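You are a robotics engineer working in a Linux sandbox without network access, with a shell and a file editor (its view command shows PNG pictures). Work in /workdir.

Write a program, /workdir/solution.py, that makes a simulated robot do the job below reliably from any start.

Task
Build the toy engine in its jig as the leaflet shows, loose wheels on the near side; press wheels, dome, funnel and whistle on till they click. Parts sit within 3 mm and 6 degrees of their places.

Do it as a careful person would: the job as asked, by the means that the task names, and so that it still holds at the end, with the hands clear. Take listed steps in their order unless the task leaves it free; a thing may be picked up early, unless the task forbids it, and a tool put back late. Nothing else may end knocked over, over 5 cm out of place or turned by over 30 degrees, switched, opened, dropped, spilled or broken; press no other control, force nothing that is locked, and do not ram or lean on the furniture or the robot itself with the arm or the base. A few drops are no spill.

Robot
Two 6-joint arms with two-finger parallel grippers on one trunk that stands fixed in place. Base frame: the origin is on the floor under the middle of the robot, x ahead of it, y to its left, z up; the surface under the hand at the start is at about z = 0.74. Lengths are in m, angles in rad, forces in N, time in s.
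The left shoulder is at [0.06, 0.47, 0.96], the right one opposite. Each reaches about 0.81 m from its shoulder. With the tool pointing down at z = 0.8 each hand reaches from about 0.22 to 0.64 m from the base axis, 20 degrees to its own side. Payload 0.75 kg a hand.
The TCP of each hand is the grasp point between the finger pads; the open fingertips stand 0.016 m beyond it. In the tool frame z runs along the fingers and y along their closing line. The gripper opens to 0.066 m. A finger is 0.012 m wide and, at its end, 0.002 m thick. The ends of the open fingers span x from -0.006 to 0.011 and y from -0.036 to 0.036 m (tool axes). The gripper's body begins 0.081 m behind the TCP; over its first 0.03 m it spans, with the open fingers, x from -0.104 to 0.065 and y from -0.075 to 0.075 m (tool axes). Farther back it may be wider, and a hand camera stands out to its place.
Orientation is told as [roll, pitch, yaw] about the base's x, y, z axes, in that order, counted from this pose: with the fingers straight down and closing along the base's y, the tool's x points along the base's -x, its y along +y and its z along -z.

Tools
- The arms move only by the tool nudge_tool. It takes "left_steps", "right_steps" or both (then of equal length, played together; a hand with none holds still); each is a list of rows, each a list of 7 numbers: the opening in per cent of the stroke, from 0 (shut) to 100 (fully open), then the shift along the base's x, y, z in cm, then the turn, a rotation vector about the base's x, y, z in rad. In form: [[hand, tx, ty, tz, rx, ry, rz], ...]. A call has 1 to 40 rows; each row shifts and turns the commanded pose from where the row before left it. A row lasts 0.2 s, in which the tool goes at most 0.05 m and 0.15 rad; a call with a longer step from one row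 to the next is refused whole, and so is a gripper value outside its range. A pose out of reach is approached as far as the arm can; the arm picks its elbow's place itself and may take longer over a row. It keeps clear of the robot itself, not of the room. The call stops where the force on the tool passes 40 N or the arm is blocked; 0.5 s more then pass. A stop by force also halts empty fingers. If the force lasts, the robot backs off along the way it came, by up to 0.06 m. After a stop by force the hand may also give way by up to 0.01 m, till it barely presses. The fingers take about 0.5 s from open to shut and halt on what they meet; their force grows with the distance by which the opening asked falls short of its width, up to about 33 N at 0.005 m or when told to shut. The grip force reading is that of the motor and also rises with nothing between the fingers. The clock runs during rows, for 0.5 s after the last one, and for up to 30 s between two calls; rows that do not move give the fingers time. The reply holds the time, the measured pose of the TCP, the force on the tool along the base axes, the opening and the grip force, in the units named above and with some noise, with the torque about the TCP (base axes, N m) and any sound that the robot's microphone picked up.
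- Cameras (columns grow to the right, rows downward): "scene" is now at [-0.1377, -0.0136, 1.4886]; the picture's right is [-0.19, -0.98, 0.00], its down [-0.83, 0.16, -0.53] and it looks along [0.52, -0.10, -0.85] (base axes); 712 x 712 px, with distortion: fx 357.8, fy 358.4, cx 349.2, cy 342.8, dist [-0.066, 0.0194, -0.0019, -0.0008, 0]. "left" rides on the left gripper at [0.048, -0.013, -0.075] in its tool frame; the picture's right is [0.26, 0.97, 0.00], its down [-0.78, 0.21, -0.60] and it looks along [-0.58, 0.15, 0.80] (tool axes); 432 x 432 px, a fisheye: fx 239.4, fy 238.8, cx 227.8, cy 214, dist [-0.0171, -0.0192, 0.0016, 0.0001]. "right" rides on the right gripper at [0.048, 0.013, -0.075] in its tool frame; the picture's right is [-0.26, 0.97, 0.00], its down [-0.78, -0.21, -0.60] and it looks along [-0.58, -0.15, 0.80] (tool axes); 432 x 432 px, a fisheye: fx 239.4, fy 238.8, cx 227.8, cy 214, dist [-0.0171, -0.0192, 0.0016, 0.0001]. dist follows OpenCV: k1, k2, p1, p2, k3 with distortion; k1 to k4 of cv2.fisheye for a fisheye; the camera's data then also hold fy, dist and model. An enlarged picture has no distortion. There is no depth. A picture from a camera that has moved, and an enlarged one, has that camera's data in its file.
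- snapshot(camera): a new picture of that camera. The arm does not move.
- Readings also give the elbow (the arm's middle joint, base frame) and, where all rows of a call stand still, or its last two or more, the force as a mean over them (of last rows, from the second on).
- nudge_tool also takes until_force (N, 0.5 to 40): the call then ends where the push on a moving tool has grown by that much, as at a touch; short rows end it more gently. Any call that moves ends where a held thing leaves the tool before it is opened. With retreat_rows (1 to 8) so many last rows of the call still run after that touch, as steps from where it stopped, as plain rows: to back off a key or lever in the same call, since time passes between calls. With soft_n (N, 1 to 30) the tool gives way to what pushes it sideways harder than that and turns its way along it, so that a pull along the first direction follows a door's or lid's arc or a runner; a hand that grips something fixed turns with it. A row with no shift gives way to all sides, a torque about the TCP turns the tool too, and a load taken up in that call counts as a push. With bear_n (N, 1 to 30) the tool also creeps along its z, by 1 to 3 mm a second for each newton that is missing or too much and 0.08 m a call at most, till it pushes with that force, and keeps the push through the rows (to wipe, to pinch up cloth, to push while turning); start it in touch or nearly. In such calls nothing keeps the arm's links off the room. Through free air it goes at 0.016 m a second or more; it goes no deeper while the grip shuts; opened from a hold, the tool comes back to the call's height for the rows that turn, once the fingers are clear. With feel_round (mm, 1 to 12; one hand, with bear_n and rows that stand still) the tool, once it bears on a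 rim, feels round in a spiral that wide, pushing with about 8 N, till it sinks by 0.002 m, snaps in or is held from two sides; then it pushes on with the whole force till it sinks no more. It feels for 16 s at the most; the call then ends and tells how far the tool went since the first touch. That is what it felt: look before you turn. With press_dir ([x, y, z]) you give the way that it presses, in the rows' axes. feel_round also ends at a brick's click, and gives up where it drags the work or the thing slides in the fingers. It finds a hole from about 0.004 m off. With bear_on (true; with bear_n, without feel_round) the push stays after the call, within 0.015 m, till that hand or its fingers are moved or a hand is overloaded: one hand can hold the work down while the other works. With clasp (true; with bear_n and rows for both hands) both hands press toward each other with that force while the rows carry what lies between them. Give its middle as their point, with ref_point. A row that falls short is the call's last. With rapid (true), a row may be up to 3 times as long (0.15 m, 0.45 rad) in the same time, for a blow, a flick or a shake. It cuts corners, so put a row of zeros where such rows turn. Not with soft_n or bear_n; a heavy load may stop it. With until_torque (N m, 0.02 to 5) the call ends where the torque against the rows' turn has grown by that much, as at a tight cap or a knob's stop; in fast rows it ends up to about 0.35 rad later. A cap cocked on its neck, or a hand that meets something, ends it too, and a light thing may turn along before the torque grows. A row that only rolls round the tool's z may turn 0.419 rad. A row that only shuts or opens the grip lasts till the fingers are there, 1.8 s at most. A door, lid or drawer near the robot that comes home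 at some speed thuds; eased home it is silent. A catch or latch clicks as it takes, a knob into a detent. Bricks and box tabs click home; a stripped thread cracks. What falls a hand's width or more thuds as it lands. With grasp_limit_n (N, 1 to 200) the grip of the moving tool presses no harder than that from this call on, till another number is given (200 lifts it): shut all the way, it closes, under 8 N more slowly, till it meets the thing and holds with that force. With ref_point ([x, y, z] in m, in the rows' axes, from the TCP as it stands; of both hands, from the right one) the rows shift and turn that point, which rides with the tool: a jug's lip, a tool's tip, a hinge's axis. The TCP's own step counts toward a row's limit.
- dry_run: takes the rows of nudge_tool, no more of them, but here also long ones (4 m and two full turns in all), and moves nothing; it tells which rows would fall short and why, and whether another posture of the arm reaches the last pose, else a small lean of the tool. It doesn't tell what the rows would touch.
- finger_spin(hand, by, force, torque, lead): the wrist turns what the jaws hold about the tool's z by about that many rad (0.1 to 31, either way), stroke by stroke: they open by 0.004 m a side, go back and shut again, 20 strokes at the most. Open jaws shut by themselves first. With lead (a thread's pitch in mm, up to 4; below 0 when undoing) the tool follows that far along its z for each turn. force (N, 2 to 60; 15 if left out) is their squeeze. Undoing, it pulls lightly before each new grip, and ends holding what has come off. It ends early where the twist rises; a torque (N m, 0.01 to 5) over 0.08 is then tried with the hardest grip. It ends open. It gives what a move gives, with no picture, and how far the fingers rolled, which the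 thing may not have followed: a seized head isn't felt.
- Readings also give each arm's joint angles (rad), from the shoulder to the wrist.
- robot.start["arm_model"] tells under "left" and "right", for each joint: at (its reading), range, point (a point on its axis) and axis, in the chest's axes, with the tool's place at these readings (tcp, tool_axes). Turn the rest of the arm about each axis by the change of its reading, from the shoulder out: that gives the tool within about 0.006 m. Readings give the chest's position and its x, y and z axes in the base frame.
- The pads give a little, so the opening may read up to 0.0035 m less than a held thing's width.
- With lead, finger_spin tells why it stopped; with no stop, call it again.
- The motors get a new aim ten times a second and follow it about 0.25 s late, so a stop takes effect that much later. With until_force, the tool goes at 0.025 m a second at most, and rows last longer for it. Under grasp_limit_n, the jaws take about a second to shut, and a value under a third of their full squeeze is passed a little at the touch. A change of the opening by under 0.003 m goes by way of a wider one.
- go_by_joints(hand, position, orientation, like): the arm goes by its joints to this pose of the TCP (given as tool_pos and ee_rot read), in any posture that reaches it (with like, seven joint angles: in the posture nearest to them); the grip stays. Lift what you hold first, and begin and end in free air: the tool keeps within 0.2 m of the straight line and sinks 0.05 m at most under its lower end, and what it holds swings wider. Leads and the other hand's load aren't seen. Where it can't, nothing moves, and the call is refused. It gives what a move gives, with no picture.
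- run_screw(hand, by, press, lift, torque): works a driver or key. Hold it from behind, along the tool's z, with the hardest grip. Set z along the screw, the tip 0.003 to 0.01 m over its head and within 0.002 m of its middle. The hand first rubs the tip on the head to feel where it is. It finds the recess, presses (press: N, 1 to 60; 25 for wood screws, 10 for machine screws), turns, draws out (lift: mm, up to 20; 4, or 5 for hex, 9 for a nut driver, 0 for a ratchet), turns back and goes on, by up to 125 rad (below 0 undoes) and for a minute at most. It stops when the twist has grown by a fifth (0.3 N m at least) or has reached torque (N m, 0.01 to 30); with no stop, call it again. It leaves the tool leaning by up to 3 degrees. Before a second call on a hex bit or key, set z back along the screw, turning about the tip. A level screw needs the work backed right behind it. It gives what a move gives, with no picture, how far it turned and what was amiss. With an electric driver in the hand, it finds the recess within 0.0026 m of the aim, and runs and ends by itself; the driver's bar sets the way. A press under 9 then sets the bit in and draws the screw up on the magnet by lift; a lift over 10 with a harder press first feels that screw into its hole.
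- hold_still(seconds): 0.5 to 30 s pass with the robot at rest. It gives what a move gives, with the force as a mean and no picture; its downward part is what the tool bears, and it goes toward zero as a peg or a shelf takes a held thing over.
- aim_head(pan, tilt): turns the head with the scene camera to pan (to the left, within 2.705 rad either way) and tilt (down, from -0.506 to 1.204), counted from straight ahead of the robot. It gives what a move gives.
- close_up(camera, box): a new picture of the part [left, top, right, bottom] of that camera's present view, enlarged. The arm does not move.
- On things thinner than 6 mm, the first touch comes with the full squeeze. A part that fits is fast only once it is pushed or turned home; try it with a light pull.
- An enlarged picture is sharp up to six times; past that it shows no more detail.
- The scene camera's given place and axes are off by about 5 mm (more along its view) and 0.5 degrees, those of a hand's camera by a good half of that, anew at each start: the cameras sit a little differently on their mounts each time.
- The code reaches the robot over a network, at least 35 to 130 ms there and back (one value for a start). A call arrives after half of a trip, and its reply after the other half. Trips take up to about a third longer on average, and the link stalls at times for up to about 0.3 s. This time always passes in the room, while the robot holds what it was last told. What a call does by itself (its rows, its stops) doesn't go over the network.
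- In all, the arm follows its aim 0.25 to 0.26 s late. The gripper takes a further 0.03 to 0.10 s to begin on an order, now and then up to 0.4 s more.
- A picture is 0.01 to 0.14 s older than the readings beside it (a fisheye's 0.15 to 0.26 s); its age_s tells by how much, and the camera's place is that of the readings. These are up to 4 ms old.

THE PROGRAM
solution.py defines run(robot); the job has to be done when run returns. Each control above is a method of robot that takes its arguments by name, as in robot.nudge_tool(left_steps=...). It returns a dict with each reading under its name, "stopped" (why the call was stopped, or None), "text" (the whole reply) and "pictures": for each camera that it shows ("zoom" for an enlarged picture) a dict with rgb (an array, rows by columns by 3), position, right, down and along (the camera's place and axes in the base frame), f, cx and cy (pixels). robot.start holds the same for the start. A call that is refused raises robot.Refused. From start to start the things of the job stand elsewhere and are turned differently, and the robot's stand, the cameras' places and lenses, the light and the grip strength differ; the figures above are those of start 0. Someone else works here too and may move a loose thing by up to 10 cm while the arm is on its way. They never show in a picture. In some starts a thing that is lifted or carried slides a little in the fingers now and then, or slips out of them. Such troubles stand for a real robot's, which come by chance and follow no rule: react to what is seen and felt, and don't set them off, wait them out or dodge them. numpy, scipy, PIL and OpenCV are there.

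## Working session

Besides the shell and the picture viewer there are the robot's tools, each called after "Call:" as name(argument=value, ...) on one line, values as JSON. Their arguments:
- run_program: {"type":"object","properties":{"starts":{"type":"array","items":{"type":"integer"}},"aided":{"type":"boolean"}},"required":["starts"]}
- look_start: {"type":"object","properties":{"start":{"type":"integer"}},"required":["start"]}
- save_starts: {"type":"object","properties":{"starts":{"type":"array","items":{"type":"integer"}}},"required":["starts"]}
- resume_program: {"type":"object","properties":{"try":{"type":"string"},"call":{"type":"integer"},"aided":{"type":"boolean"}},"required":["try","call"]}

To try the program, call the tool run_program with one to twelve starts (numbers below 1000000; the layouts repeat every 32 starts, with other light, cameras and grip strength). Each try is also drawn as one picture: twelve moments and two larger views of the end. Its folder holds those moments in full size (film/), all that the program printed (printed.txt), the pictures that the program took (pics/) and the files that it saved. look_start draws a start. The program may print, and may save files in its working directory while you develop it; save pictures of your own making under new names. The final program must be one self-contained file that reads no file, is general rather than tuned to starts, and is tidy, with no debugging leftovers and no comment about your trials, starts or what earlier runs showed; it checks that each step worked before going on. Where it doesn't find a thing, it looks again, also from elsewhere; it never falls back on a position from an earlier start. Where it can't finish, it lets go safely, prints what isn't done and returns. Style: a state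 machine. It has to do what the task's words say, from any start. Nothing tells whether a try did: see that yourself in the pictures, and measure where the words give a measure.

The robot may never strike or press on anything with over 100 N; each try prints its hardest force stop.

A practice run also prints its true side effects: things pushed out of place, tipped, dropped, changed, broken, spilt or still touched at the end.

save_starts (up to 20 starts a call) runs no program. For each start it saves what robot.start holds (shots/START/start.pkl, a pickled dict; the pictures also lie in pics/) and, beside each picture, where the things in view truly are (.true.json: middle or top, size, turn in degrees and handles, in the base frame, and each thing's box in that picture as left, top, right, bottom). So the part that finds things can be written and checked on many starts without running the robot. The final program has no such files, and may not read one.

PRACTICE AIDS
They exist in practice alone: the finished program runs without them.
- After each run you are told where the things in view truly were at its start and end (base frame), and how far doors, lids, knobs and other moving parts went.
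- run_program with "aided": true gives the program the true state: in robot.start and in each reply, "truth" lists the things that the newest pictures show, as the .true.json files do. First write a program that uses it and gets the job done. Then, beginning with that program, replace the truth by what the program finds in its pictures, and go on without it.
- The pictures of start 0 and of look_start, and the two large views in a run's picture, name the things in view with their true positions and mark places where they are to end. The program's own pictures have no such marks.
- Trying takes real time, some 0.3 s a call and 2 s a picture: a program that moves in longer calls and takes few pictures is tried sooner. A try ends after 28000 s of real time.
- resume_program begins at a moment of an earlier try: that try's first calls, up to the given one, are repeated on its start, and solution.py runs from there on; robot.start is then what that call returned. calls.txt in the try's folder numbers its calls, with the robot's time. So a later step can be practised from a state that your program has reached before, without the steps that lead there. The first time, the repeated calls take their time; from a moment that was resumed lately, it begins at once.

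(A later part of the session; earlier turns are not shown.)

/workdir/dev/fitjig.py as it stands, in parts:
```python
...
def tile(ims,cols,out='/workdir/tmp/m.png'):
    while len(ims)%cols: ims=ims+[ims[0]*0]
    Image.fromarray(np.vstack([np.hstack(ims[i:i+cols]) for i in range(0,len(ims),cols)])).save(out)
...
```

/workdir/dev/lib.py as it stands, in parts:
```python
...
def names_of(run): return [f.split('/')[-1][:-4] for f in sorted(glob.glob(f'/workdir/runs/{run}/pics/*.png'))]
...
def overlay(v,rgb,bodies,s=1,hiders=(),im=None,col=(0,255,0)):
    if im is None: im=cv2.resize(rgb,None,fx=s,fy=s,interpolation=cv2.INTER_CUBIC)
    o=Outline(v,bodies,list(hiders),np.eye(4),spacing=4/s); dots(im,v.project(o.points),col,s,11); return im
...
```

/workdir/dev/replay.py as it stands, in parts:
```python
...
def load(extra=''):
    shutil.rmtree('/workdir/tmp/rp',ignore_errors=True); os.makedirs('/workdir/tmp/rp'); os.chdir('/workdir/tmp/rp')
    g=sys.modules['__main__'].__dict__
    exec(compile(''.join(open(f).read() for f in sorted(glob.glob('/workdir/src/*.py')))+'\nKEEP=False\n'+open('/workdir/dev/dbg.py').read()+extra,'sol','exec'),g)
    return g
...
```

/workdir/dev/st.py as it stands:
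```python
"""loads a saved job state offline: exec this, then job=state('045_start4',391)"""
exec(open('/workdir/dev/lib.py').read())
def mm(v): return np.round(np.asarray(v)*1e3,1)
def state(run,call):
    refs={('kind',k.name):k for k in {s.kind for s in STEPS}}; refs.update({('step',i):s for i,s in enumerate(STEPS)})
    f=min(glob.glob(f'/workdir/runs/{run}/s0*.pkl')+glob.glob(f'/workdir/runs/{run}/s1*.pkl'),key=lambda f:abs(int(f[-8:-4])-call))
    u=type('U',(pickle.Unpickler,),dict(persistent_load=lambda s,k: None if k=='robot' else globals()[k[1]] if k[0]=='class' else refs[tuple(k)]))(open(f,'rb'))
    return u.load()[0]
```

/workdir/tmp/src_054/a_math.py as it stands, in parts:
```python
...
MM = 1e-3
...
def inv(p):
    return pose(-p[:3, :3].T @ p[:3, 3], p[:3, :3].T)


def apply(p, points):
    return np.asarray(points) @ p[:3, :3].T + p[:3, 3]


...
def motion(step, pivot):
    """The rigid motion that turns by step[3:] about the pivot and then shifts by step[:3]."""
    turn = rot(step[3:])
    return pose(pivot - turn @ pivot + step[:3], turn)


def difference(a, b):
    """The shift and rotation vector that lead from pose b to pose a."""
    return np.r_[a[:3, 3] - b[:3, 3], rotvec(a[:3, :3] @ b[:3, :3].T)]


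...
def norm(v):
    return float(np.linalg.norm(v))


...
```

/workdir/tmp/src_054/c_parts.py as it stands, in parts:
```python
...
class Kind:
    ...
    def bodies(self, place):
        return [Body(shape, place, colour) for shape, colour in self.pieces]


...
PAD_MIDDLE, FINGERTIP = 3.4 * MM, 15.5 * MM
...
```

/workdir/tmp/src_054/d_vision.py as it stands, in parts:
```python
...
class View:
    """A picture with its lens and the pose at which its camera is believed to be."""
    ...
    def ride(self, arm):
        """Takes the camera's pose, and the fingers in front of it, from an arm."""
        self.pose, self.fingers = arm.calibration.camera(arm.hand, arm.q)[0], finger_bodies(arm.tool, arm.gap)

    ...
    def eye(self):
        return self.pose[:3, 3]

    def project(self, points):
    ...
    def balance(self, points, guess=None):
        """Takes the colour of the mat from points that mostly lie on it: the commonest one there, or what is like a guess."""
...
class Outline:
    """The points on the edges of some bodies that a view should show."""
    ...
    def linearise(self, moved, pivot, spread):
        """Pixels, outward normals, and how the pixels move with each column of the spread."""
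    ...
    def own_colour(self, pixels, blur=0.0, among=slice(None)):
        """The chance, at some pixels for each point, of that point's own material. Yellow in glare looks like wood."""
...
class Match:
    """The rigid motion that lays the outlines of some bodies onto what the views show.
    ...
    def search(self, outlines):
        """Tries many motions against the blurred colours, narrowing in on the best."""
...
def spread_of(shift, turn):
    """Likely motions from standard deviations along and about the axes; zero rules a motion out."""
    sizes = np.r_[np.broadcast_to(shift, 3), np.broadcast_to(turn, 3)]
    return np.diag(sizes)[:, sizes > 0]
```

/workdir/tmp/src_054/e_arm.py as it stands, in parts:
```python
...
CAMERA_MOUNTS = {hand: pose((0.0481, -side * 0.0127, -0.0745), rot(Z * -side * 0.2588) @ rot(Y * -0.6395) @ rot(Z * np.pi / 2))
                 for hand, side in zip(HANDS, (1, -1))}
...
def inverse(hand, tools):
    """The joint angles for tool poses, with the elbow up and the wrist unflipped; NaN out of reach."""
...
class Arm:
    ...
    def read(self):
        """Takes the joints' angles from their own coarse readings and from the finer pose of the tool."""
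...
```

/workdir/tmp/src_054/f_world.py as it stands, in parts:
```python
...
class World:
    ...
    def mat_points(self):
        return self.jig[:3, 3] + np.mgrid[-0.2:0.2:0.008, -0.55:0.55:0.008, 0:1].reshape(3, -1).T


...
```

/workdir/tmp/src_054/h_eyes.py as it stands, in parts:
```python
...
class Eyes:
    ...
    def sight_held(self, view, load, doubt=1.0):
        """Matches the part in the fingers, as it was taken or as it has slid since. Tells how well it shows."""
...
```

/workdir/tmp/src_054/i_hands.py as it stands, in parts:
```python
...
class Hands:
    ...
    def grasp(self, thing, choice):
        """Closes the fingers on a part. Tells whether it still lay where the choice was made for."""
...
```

```bash
cd /workdir; grep -h ' held v' runs/054_start*/o.txt | grep -c .; for d in runs/054_start* runs/053_start*; do awk -v d=${d#runs/} '/PLAN/{p=$0; sub(/.*\] /,"",p); sub(/ at .*/,"",p)} / held v/ && /SLID/{print d, p, $0}' $d/o.txt; done | sed 's/  */ /g; s/\[ /[/g' | cut -c1-150
```

```text
692
054_start11 left lean 12>12 w 39.6 cost 0.1+1.0 FIT 1s 854 held v148 0.62 0.83 0.82 n 55 0.83 SLID [3.5 -1.7 -2.5 27.4 92.1 22.2] gap 39.0
054_start13 right lean 24>24 w 39.6 cost 0.4+1.3 FIT 0s 1023 held v151 0.60 0.84 0.86 n 33 0.86 SLID [4.9 -0.3 1.1 22.6 270.8 13.5] gap 39.0
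054_start13 right lean 24>24 w 58.0 cost 0.5+0.9 FIT 0s 1603 held v222 0.04 0.08 0.86 n 91 0.86 SLID [10.7 -0.5 3.9 -3.4 8.3 -3.8] gap 54.1
054_start15 right lean 45>45 w 8.0 cost 1.0+1.2 FIT 1s 1172 held v178 0.62 0.83 0.83 n 310 0.83 SLID [0.7 0.8 1.4 -10.4 -18.2 -9.3] gap 6.9
054_start15 right lean 12>12 w 39.6 cost 0.1+1.0 FIT 0s 1538 held v230 0.81 0.98 0.85 n 53 0.98 SLID [-2.9 -0.4 -0.6 -2.1 -176.7 -2.1] gap 38.9
054_start15 right lean 12>12 w 39.6 cost 0.1+1.0 FIT 0s 1782 held v251 0.68 0.82 0.92 n 51 0.92 SLID [-0.1 -0.6 -0. 21.2 -17. 12. ] gap 39.2
054_start9 right lean 12>12 w 39.6 cost 0.1+1.0 FIT 0s 2143 held v330 0.65 0.82 0.84 n 32 0.84 SLID [2.6 1.6 -3.2 -95.7 46.9 -74.4] gap 38.9
053_start1 left lean 36>55 w 8.0 cost 4.6+2.0 FIT 1s 771 held v110 0.24 0.24 0.84 n 436 True SLID [23.1 0.8 -34.5 -11.3 674.4 11.1] gap 6.5
053_start1 left lean 36>55 w 8.0 cost 5.4+2.0 FIT 1s 1330 held v187 0.24 0.25 0.86 n 424 True SLID [22.9 0.5 -32.3 -9.9 651.4 8.6] gap 6.3
053_start10 right lean 12>12 w 39.6 cost 0.1+1.0 FIT 1s 1228 held v148 0.59 0.60 0.68 n 30 True SLID [-1. 0.5 0.1 -17.6 -82. -1.4] gap 39.0
053_start12 left lean 24>24 w 14.8 cost 0.4+2.3 FIT 3s 1309 held v159 0.69 0.86 0.81 n 54 True SLID [0.9 0.8 -0.4 -69.9 33.8 -25.8] gap 14.5
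053_start12 right lean 12>12 w 39.6 cost 0.1+1.0 FIT 0s 1629 held v192 0.78 0.76 0.95 n 48 True SLID [-1.9 -0.9 0.1 21.7 -124.8 5.8] gap 38.8
053_start12 right lean 24>24 w 39.6 cost 0.3+1.0 FIT 0s 1799 held v210 0.69 0.86 0.88 n 49 True SLID [0.5 -0.4 4.7 4.8 171.6 9.4] gap 38.9
053_start12 right lean 24>24 w 39.6 cost 0.3+1.0 FIT 0s 1802 held v211 0.56 0.64 0.67 n 50 True SLID [-0.7 -0.2 -2.5 -0.9 -126.6 4.7] gap 38.9
053_start12 right lean 45>45 w 58.0 cost 1.0+2.0 FIT 0s 2381 held v258 0.19 0.97 0.97 n 93 True SLID [6.2 -0.5 6.2 -15.8 32. -14.9] gap 53.7
053_start3 right lean 45>65 w 58.0 cost 1.2+3.4 RAKE 22s 220 held v27 0.57 0.98 0.98 n 125 True SLID [2. 0.1 3.1 -3.4 72.9 4.3] gap 56.9
053_start3 right lean 12>12 w 39.6 cost 0.1+1.1 FIT 1s 1069 held v150 0.76 0.92 0.92 n 52 True SLID [-1.5 -0. 0.3 6. -127.2 -4.5] gap 38.9
053_start3 right lean 24>24 w 58.0 cost 0.5+0.8 FIT 0s 1480 held v181 0.45 0.95 0.95 n 157 True SLID [2.2 -0. -2.5 4.6 179.3 7.7] gap 57.5
053_start3 right lean 54>54 w 52.0 cost 1.8+4.0 FIT 0s 1744 held v211 0.53 0.89 0.89 n 132 True SLID [-4.6 -0.1 2.8 -2.6 -8.2 1.6] gap 51.7
053_start6 left lean 24>24 w 14.8 cost 0.5+2.3 FIT 2s 1109 held v165 0.73 0.90 0.70 n 48 True SLID [0.7 0.6 0.1 -47.3 16.6 -21.9] gap 14.3
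053_start6 left lean 24>24 w 14.8 cost 0.7+2.4 FIT 1s 1190 held v172 0.75 0.83 0.94 n 46 True SLID [2.4 0.3 1.8 -44.1 125.4 -36.7] gap 14.6
053_start6 left lean 45>45 w 14.8 cost 1.2+3.7 FIT 0s 1290 held v178 0.75 0.92 0.90 n 41 True SLID [-1. -0.4 4.1 24.7 -85.4 10.4] gap 14.1
053_start6 right lean 45>45 w 58.0 cost 1.0+1.9 FIT 0s 1791 held v223 0.57 0.96 0.96 n 83 True SLID [3.7 0. 4. 5.8 10.6 0.6] gap 53.9
053_start8 right lean 24>46 w 58.0 cost 0.4+9.6 RAKE 102s 291 held v32 0.44 0.44 1.00 n 153 True SLID [3.3 0.2 -3.6 0. 282.5 0.2] gap 57.1
```

```bash
cd /workdir; cat dev/stat.py; python3 dev/stat.py 054
```

```text
import sys,glob,re,collections
rows=collections.defaultdict(list)
for r in sys.argv[1:]:
  for f in sorted(glob.glob(f'/workdir/runs/{r}*/o.txt')):
    kind=None; infit=False
    for l in open(f):
        if ' PLAN ' in l: kind=l.split('] ')[1].split(' at ')[0]; infit=False
        if re.search(r'\d FIT call',l): infit=True; rows[kind].append([])
        if re.search(r'INSPECT|RECOVER',l): infit=False
        m=re.search(r'adv False n \d+ end ([-\d.]+) miss \[(.*?)\]',l)
        if infit and m and float(m[1])>2: rows[kind][-1].append('%g@%g'%(float(m[1]),-float(m[2].split()[2])))
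for k,v in rows.items(): print(k,len(v),[' '.join(x) for x in v if x])
axle 45 ['6@9.9', '6@9.9', '6@10.6', '6@9.5', '6@10.4', '6@10']
wheel 45 []
keeper 34 ['14@20 21.5@21.8', '14@17.9', '14@20.9 14@20.9', '14@16.8 9.5@12.4', '14@17.6', '14@20.2 14@19.9 14@19.9 14@19.3', '14@17', '14@18.5', '14@17.4', '14@18.9 14@18.5 14@18.6 14@18.7 14@16 14@18.3 14@18.3 14@18', '14@20', '14@16.8', '14@18.9', '14@18.4 14@18.1 9.5@10.7 9.5@10.7', '14@16.8', '14@16.8', '9.5@11.4 9.5@11.3', '14@17.7']
buffer beam 19 ['10@12 15@19.9', '15@20.3 15@20.6', '10@13.8', '15@20.2', '10@14.2 10@14 10@14.5 10@14 10@14.1 10@14', '10@16.4']
footplate 9 ['91@98']
boiler 9 ['49.2@57.9']
smokebox 9 ['39@40.9']
cab 9 ['81@82.9 81@87.5', '81@88.4', '81@86.1']
roof 9 ['15@15.7']
dome 9 []
funnel 9 []
whistle 9 ['5@9.6', '3@4', '5@11 5@10.2']
```

```bash
cd /workdir; f(){ awk -v a=$2 -v b=$3 '$1>=a && $1<=b' runs/054_start$1/o.txt | grep -v ' engine v\| gap [0-9]* ->\|^ *[0-9]*   gap' | sed 's/  */ /g; s/\[ /[/g' | cut -c1-${4:-120}; }; f 15 1520 1700 | grep -v 'True n\|settle'; echo; f 2 1100 1212 | grep -v 'True n\|settle'
```

```text
1523 FIT call 1145 real 1365
1524 held v228 1.00 n 53 1.00 [0.3 0.1 0.4 -2.5 1. 2. ] gap 38.9
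1536 held v229 0.83 0.95 0.84 n 52 0.83 [0.2 0.3 -0.2 1.1 4.7 -2.6] gap 38.9
1538 held v230 0.81 0.98 0.85 n 53 0.98 SLID [-2.9 -0.4 -0.6 -2.1 -176.7 -2.1] gap 38.9
1541 held v231 0.85 n 54 0.85 [0.1 0.1 -0.6 -1.1 -1.7 1.6] gap 38.9
1547 adv False n 3 end 14.0 miss [0. -0.3 -18.9 -3.3 -1.3 -1.5] lag [-0.2 0.2 3.3]
1548 bear [-0. -0. -3.5] moved [0. 0. 0.1] F [-6.6, -4.3, 3.5]
1564 held v232 0.86 n 54 0.86 [0.2 0.1 -0.6 -1.7 -1. 1.5] gap 38.9
1571 adv False n 5 end 14.0 miss [-0.7 -0.7 -18.5 -9.5 8.9 -3.7] lag [1.1 0. 4.5]
1572 bear [-0. -0. -3.5] moved [0.2 0.3 0.1] F [1.3, 1.5, 7.1]
1594 held v233 0.86 n 54 0.86 [0.1 0. -0.5 -0.4 -1.5 1. ] gap 38.9
1601 adv False n 4 end 14.0 miss [-1.3 -0.6 -18.6 -8.6 5.9 1.2] lag [1.3 0.4 7.2]
1602 bear [-0. -0. -3.5] moved [-0.8 -1.7 0. ] F [-1.9, -1.2, -2.5]
1618 held v234 0.87 n 56 0.87 [0.1 0. -0.6 1. -1.4 -3. ] gap 38.9
1624 adv False n 4 end 14.0 miss [-0.3 -1. -18.7 -8.7 -0.2 -3.3] lag [0.4 0.8 6.1]
1626 bear [-0. -0. -3.5] moved [0.1 0. 0. ] F [3.4, 3.6, -1.0]
1642 adv False n 3 end 14.0 miss [-3.1 -0.3 -16. -17. 2.2 -18.6] lag [1.9 -0. 5.1]
1646 held v235 0.85 0.88 0.87 n 49 0.85 [0. -0. -0.5 1.5 -0.5 -1.9] gap 38.9
1656 adv False n 5 end 14.0 miss [-0.4 -0.8 -18.3 -10.4 7.2 -5.2] lag [0.4 0.5 6.1]
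1657 bear [-0. -0. -3.5] moved [-1.9 -1.1 -0.3] F [1.9, 2.1, -2.5]
1675 held v236 0.85 0.88 0.85 n 49 0.85 [0.1 -0. -0.7 1.8 -1.2 -3.8] gap 38.9
1682 adv False n 3 end 14.0 miss [-0.7 -0.4 -18.3 -3.6 3.2 2.6] lag [0.5 -0. 4.4]
1683 bear [-0. -0. -3.5] moved [0.1 -0.4 -0.2] F [9.1, 7.6, -1.9]
1694 adv False n 3 end 14.0 miss [-1.2 1.7 -18. -6.5 7.5 -3.2] lag [0.9 0.6 7. ]
1696 TROUBLE the keeper at -52 mm does not go in
1696 RECOVER call 1340 real 1535

1105 held v164 0.82 0.82 0.82 n 93 0.82 [-0.1 0. 0.1 1.4 -2.2 0.1] gap 57.1
1108 held v165 0.88 n 94 0.88 [-0.1 0. 0.3 -1.1 -1. 2.3] gap 57.1
1120 adv False n 4 end 10.0 miss [-0.6 3. -14.2 10. 3.2 -1.8] lag [-0.1 -2.7 3.1]
1124 held v166 0.88 n 94 0.88 [-0.1 0. 0.4 -0.9 -1.2 1.9] gap 57.1
1138 adv False n 5 end 10.0 miss [-0.1 2.8 -14. 7. 3.2 -1.3] lag [-0.1 -3.2 6.3]
1142 held v167 0.88 n 94 0.88 [-0. 0. 0.2 0.2 -1.8 1.4] gap 57.1
1154 adv False n 4 end 10.0 miss [-2.5 1.2 -14.5 4.1 0.4 2. ] lag [2.4 -1. 4.4]
1160 held v168 0.87 n 94 0.87 [-0.1 0. 0.4 -1.7 -1.2 1.9] gap 57.1
1173 adv False n 3 end 10.0 miss [-1.9 0.5 -14. 0.2 3.3 -4.1] lag [1.4 -0.6 3.8]
1178 held v169 0.87 n 94 0.87 [-0.1 0. 0.4 -0.3 -1.4 1.6] gap 57.1
1191 adv False n 4 end 10.0 miss [-1.1 0.3 -14.1 8.5 3.1 -1.8] lag [0.5 -0.7 7.1]
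1195 held v170 0.88 n 94 0.88 [-0. 0. 0.4 -0.6 -1.2 2.8] gap 57.1
1208 adv False n 5 end 10.0 miss [-0. 2. -14. 2.7 -1.5 -2.8] lag [-0. -1.9 5.2]
1211 TROUBLE the buffer beam at -110 mm does not go in
1211 RECOVER call 993 real 1073
```

```bash
cd /workdir; ls runs/054_start15/pics | wc -l; ls runs/054_start15/pics | sed -n '1,12p;640,660p' | tr '\n' ' '; grep -c 'snapshot\|close_up' runs/054_start15/calls.txt; cat runs/054_start15/pics/$(ls runs/054_start15/pics | grep json | sed -n 200p); cat dev/lib.py | head -30
```

```text
650
000_left.json 000_left.png 000_right.json 000_right.png 000_scene.json 000_scene.png 004_scene.json 004_scene.png 005_zoom.json 005_zoom.png 006_scene.json 006_scene.png 984_right.png 985_zoom.json 985_zoom.png 988_right.json 988_right.png 989_zoom.json 989_zoom.png 993_right.json 993_right.png 994_zoom.json 994_zoom.png 322
{"position": [0.4473, 0.259, 0.8939], "right": [0.499, 0.8275, 0.2578], "down": [0.8501, -0.5251, 0.0399], "along": [0.1683, 0.1992, -0.9654], "f": 239.4, "cx": 227.8, "cy": 214.0, "fy": 238.8, "dist": [-0.0171, -0.0192, 0.0016, 0.0001], "model": "fisheye", "age_s": 0.194}import os; os.environ['OMP_NUM_THREADS']='1'; os.environ['OPENBLAS_NUM_THREADS']='1'
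import glob,json,pickle,time,sys
from PIL import Image
for _f in sorted(glob.glob('/workdir/src/*.py')): exec(compile(open(_f).read(),_f,'exec'))
np.set_printoptions(precision=2,suppress=True,linewidth=170)
def load(run,n):
    f=glob.glob(f'/workdir/runs/{run}/pics/{n:03d}_*.png' if isinstance(n,int) else f'/workdir/runs/{run}/pics/{n}.png')[0]
    p=json.load(open(f[:-4]+'.json')); p['rgb']=np.array(Image.open(f).convert('RGB')); return p
def names_of(run): return [f.split('/')[-1][:-4] for f in sorted(glob.glob(f'/workdir/runs/{run}/pics/*.png'))]
def tile(ims,cols,out='/workdir/tmp/m.png'):
    while len(ims)%cols: ims=ims+[ims[0]*0]
    Image.fromarray(np.vstack([np.hstack(ims[i:i+cols]) for i in range(0,len(ims),cols)])).save(out)
def dots(im,uv,col,s=1,r=12):
    for u,w in uv: cv2.circle(im,(int(((u+.5)*s-.5)*16),int(((w+.5)*s-.5)*16)),r,col,-1,cv2.LINE_AA,4)
KINDS=list(dict.fromkeys(s.kind for s in STEPS))
def kind_of(name): return next((k for k in KINDS[::-1] if name.endswith(k.name)),None)
def truth(st):
    d={}
    for f in sorted(glob.glob(f'/workdir/shots/{st}/pics/*.true.json')):
        for t in json.load(open(f))['things']: d[t['name'],tuple(t['centre'])]=t
    return list(d.values())
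def overlay(v,rgb,bodies,s=1,hiders=(),im=None,col=(0,255,0)):
    if im is None: im=cv2.resize(rgb,None,fx=s,fy=s,interpolation=cv2.INTER_CUBIC)
    o=Outline(v,bodies,list(hiders),np.eye(4),spacing=4/s); dots(im,v.project(o.points),col,s,11); return im
def hand_views(run,ns):
    out=[]
    for n in ns:
        d=pickle.load(open(f'/workdir/runs/{run}/v{n:03d}.pkl','rb')); v=View(d['picture']); v.pose=d['pose']; v.mat=d['mat']; v.rgb=np.asarray(d['picture']['rgb'])
        w=World(d['jig']); w.leaflet=d['leaflet']
        for nm,p,f in d['things']: t=Thing(kind_of(nm),p); t.fitted=f; w.things.append(t)
```

```bash
cd /workdir; cat > dev/held.py <<'EOF'
exec(open('/workdir/dev/st.py').read())
import re
def views_of(run):
    calls=[int(l.split()[0]) for l in open(f'/workdir/runs/{run}/calls.txt') if 'snapshot' in l or 'close_up' in l]
    return {k+1:c for k,c in enumerate(calls)}
def hand_view(job,arm,run,call,gap):
    p=load(run,call); v=View(p); v.rgb=p['rgb']
    arm.q=inverse(arm.hand,v.given@inv(CAMERA_MOUNTS[arm.hand])); arm.gap=gap; v.ride(arm)
    v.balance(job.world.mat_points(),np.median(job.eyes.mats[arm.hand],0)); return v
def fits(run,names):
    """yields job, [(view number, view)] for each fit"""
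    vs=views_of(run); cur=None; out=[]
    for l in open(f'/workdir/runs/{run}/o.txt'):
        if ' PLAN ' in l: kind=l.split('] ')[1].split(' at ')[0]
        if m:=re.search(r'\d FIT call (\d+)',l): cur=[]; out.append((kind,int(m[1]),cur))
        elif re.search(r'\d [A-Z_]+ call',l): cur=None
        if cur is not None and (m:=re.search(r'held v(\d+) .* gap (\S+)',l)): cur.append((int(m[1]),vs[int(m[1])],float(m[2])/1e3,'SLID' in l))
    for kind,call,cur in out:
        if kind in names: yield state(run,call),cur
EOF
cat > tmp/a.py <<'EOF'
exec(open('/workdir/dev/held.py').read())
def filled(m,motion=None):
    mo=m.motion if motion is None else motion
    o=Outline(m.views[0],m.bodies,m.hiders,mo); px,n,_=o.linearise(mo,m.pivot,m.spread)
    return np.mean([o.own_colour(px-d*n) for d in (2,3)],0)[o.rim]
for run in sys.argv[2:]:
  for job,cur in fits(run,sys.argv[1].split(',')):
    ld=job.hands.load; arm=ld.arm; line=[]
    for k,(n,call,gap,slid) in enumerate(cur[:4]):
        v=hand_view(job,arm,run,call,gap); ld.thing.pose=ld.place
        if k==0: s=job.eyes.sight_held(v,ld,2.4); ld.taken=ld.hold
        tool=arm.tool; place=tool@inv(ld.taken)
        def match(slide,swing,tilt):
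            spread=np.kron(np.eye(2),tool[:3,:3])@spread_of((slide,.4*MM,slide),(tilt,swing,tilt))
            return Match([v],ld.thing.kind.bodies(place),v.fingers+job.world.bodies(ld.thing),apply(tool,(PAD_MIDDLE,0,FINGERTIP-3*MM)),spread)
        a=match(.5*MM,.008,.005); b=max((match(1.5*MM,.03,.015),match(5*MM,.2,.02)),key=lambda m:m.score)
        d=lambda m: '%.1f'%(norm(difference(m.motion@place,place)[:3])*1e3)
        line.append('v%d%s %.2f f%.2f/%.2f d%s'%(n,'*'*slid,a.score,(filled(a,np.eye(4))>.25).mean(),(filled(a)>.25).mean(),d(a))+(' >%.2f f%.2f d%s'%(b.score,(filled(b)>.25).mean(),d(b)) if b.score>a.score+.08 else ''))
    print(run[4:].replace('start',''),ld.thing.kind.name[:4],int(ld.grasp.width*1e3),' | '.join(line))
EOF
python3 tmp/a.py keeper 054_start{0,2,4,7,9} > tmp/a.txt & python3 tmp/a.py keeper 054_start{10,11,13,14,15} > tmp/b.txt; wait; cat tmp/a.txt tmp/b.txt
```

```text
Traceback (most recent call last):
  File "/workdir/tmp/a.py", line 10, in <module>
    v=hand_view(job,arm,run,call,gap); ld.thing.pose=ld.place
  File "<string>", line 7, in hand_view
  File "<string>", line 7, in load
IndexError: list index out of range
Traceback (most recent call last):
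  File "/workdir/tmp/a.py", line 10, in <module>
    v=hand_view(job,arm,run,call,gap); ld.thing.pose=ld.place
  File "<string>", line 7, in hand_view
  File "<string>", line 7, in load
IndexError: list index out of range
```

```bash
cd /workdir; grep 'snapshot\|close_up' runs/054_start15/calls.txt | sed -n '1,3p;100,103p;228,230p'; ls runs/054_start15/pics | grep png | sort -n | sed -n '4,6p;103,106p;231,233p'
```

```text
3 8.7 s snapshot
4 9.0 s close_up
5 9.6 s snapshot
450 590.3 s snapshot
455 602.4 s snapshot
458 605.0 s snapshot
466 612.8 s snapshot
1147 1524.6 s snapshot
1152 1535.6 s snapshot
1155 1538.2 s snapshot
004_scene.png
005_zoom.png
006_scene.png
490_left.png
496_left.png
499_left.png
507_left.png
1204_right.png
1209_right.png
1212_right.png
```

```bash
cd /workdir; python3 - <<'EOF'
s=open('dev/held.py').read()
s=s.replace("""calls=[int(l.split()[0]) for l in open(f'/workdir/runs/{run}/calls.txt') if 'snapshot' in l or 'close_up' in l]""","""calls=sorted({int(n.split('_')[0]) for n in names_of(run)})[1:]""")
open('dev/held.py','w').write(s)
EOF
python3 tmp/a.py keeper 054_start{0,2,4,7,9} > tmp/a.txt & python3 tmp/a.py keeper 054_start{10,11,13,14,15} > tmp/b.txt; wait; cat tmp/a.txt tmp/b.txt
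```

```text
0 keep 39 v227 1.00 f1.00/1.00 d0.0 | v228 0.76 f1.00/1.00 d0.1 | v229 0.71 f0.96/0.96 d0.2
0 keep 39 v234 0.96 f1.00/0.92 d1.1 | v235 0.86 f0.93/0.89 d1.4 | v236 0.82 f0.93/0.87 d0.8 | v237 0.82 f0.95/0.84 d3.0
0 keep 39 v249 0.99 f0.96/0.96 d0.0 | v250 0.79 f0.80/0.80 d0.3 | v251 0.67 f1.00/1.00 d0.3 >0.83 f0.83 d3.4
0 keep 39 v256 0.92 f0.98/0.98 d0.3 | v257 0.85 f0.95/0.95 d2.0 | v258 0.72 f0.98/0.95 d1.9 >0.81 f0.79 d9.1 | v259 0.67 f0.96/0.89 d1.9
2 keep 39 v123 0.97 f0.91/0.91 d0.1 | v124 0.77 f0.98/0.98 d0.2 | v125 0.73 f0.96/0.98 d0.4
2 keep 39 v130 0.97 f0.96/0.98 d0.2 | v131 0.73 f0.74/0.79 d0.7 | v132 0.66 f0.77/0.76 d0.6
2 keep 14 v137 0.82 f1.00/1.00 d0.1 | v138 0.82 f0.98/0.93 d1.9 >0.92 f1.00 d7.0
2 keep 39 v150 1.00 f1.00/1.00 d0.0 | v151 0.70 f0.95/0.97 d0.1 | v152 0.87 f1.00/1.00 d0.2
4 keep 14 v126 1.00 f0.98/0.98 d0.1 | v127 0.86 f1.00/1.00 d0.8 | v128 0.92 f1.00/1.00 d0.9
4 keep 14 v133 1.00 f1.00/1.00 d0.2 | v134 0.75 f0.87/0.88 d0.6 | v135 0.78 f0.94/0.84 d0.8 | v136 0.72 f0.87/0.88 d0.9
4 keep 39 v140 1.00 f1.00/1.00 d0.1 | v141 0.71 f1.00/0.97 d1.1 | v142 0.54 f0.96/1.00 d0.5 >0.78 f0.94 d4.1
7 keep 39 v177 1.00 f0.98/0.98 d0.0 | v178 0.78 f0.92/0.94 d0.3 | v179 0.80 f0.96/0.96 d0.4
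7 keep 39 v184 0.92 f0.85/0.90 d0.6 | v185 0.91 f0.83/0.84 d0.5 | v186 0.84 f0.85/0.81 d1.0
7 keep 39 v191 1.00 f1.00/1.00 d0.1 | v192 0.71 f0.95/0.95 d0.1 | v193 0.84 f1.00/1.00 d0.3
9 keep 14 v309 0.97 f1.00/1.00 d0.2 | v310 0.85 f1.00/1.00 d0.9 >0.93 f1.00 d1.3 | v311 0.82 f1.00/1.00 d2.3 >0.93 f1.00 d3.6
9 keep 39 v319 1.00 f1.00/1.00 d0.0 | v320 0.65 f0.92/0.93 d0.2 | v321 0.52 f0.91/0.96 d0.5 >0.65 f0.95 d7.5
9 keep 39 v329 1.00 f1.00/1.00 d0.2 | v330* 0.64 f0.90/0.97 d0.7 >0.81 f0.97 d4.2
10 keep 39 v138 1.00 f1.00/1.00 d0.1 | v139 0.70 f1.00/1.00 d0.3 | v140 0.73 f0.98/0.98 d0.4
10 keep 39 v149 1.00 f1.00/1.00 d0.1 | v150 0.60 f0.68/0.71 d1.9 | v151 0.44 f0.72/0.55 d0.7
10 keep 39 v159 1.00 f1.00/1.00 d0.1 | v160 0.53 f0.86/0.83 d0.4 | v161 0.70 f0.83/0.83 d0.8
11 keep 39 v139 1.00 f1.00/1.00 d0.0 | v140 0.70 f1.00/0.98 d0.3 | v141 0.71 f1.00/1.00 d0.4
11 keep 39 v146 0.99 f0.86/0.86 d0.3 | v147 0.80 f0.60/0.65 d0.5 | v148* 0.64 f0.66/0.61 d0.4 >0.82 f0.93 d4.0 | v149 0.64 f0.58/0.60 d0.7 >0.81 f0.91 d7.5
11 keep 39 v157 0.99 f1.00/1.00 d0.1 | v158 0.68 f0.86/0.86 d0.2 | v159 0.66 f0.88/0.89 d0.4
13 keep 14 v133 0.99 f1.00/1.00 d0.0 | v134 0.92 f0.98/1.00 d1.6 | v135 0.84 f1.00/1.00 d0.5
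13 keep 14 v139 1.00 f0.98/0.98 d0.1 | v140 0.90 f1.00/0.98 d0.5 | v141 0.94 f0.91/0.96 d0.4
13 keep 39 v149 1.00 f0.98/1.00 d0.1 | v150 0.62 f0.97/1.00 d0.3 | v151* 0.62 f0.97/1.00 d0.4 >0.83 f0.97 d4.9 | v152 0.67 f0.97/1.00 d0.7
13 keep 39 v164 0.99 f0.92/0.94 d0.3 | v165 0.86 f0.81/0.83 d1.3 >0.98 f1.00 d3.3 | v166 0.87 f0.69/0.71 d1.2 >0.96 f1.00 d3.2
14 keep 39 v121 1.00 f1.00/1.00 d0.0 | v122 0.77 f1.00/1.00 d0.2 | v123 0.80 f1.00/1.00 d0.2
14 keep 39 v128 1.00 f0.80/0.81 d0.2 | v129 0.74 f0.87/0.89 d1.7 >0.85 f1.00 d3.6 | v130 0.71 f0.93/0.96 d1.8 >0.81 f0.87 d6.9
14 keep 39 v139 1.00 f1.00/1.00 d0.0 | v140 0.74 f0.96/0.96 d0.1 | v141 0.60 f0.96/0.96 d0.4
15 keep 14 v210 1.00 f1.00/0.98 d0.1 | v211 0.82 f1.00/1.00 d0.5 >0.92 f1.00 d1.0 | v212 0.75 f1.00/1.00 d0.7 >0.87 f1.00 d2.2
15 keep 14 v217 0.99 f1.00/1.00 d0.1 | v218 0.78 f0.95/0.95 d1.2 | v219 0.89 f1.00/1.00 d0.9
15 keep 39 v228 1.00 f1.00/1.00 d0.1 | v229 0.84 f0.78/0.83 d0.5 >0.93 f1.00 d2.9 | v230* 0.79 f0.69/0.75 d0.6 >0.95 f1.00 d1.9 | v231 0.85 f0.71/0.70 d0.2
15 keep 39 v248 1.00 f0.98/0.92 d0.1 | v249 0.85 f0.69/0.76 d0.4 >0.94 f1.00 d3.3 | v250 0.70 f0.76/0.77 d0.5 >0.85 f1.00 d3.5 | v251* 0.67 f0.84/0.80 d0.5 >0.80 f0.93 d4.4
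```

```bash
cd /workdir; cat > tmp/b.py <<'EOF'
exec(open('/workdir/dev/held.py').read())
ims=[]
for run,want in (('054_start15',(228,229)),('054_start13',(164,165)),('054_start11',(146,147)),('054_start10',(149,151))):
  for job,cur in fits(run,['keeper']):
    if cur[0][0]!=want[0]: continue
    ld=job.hands.load; arm=ld.arm
    for k,(n,call,gap,slid) in enumerate(cur[:4]):
        v=hand_view(job,arm,run,call,gap); ld.thing.pose=ld.place
        if k==0: job.eyes.sight_held(v,ld,2.4); ld.taken=ld.hold
        if n in want:
            im=overlay(v,v.rgb,ld.thing.kind.bodies(arm.tool@inv(ld.taken)),3,v.fingers); u,w=(v.project(ld.thing.middle)*3).astype(int)
            ims.append(im[w-190:w+190,u-200:u+200].copy())
tile(ims[0::2]+ims[1::2],4)
EOF
python3 tmp/b.py
```

```text
(no output)
```

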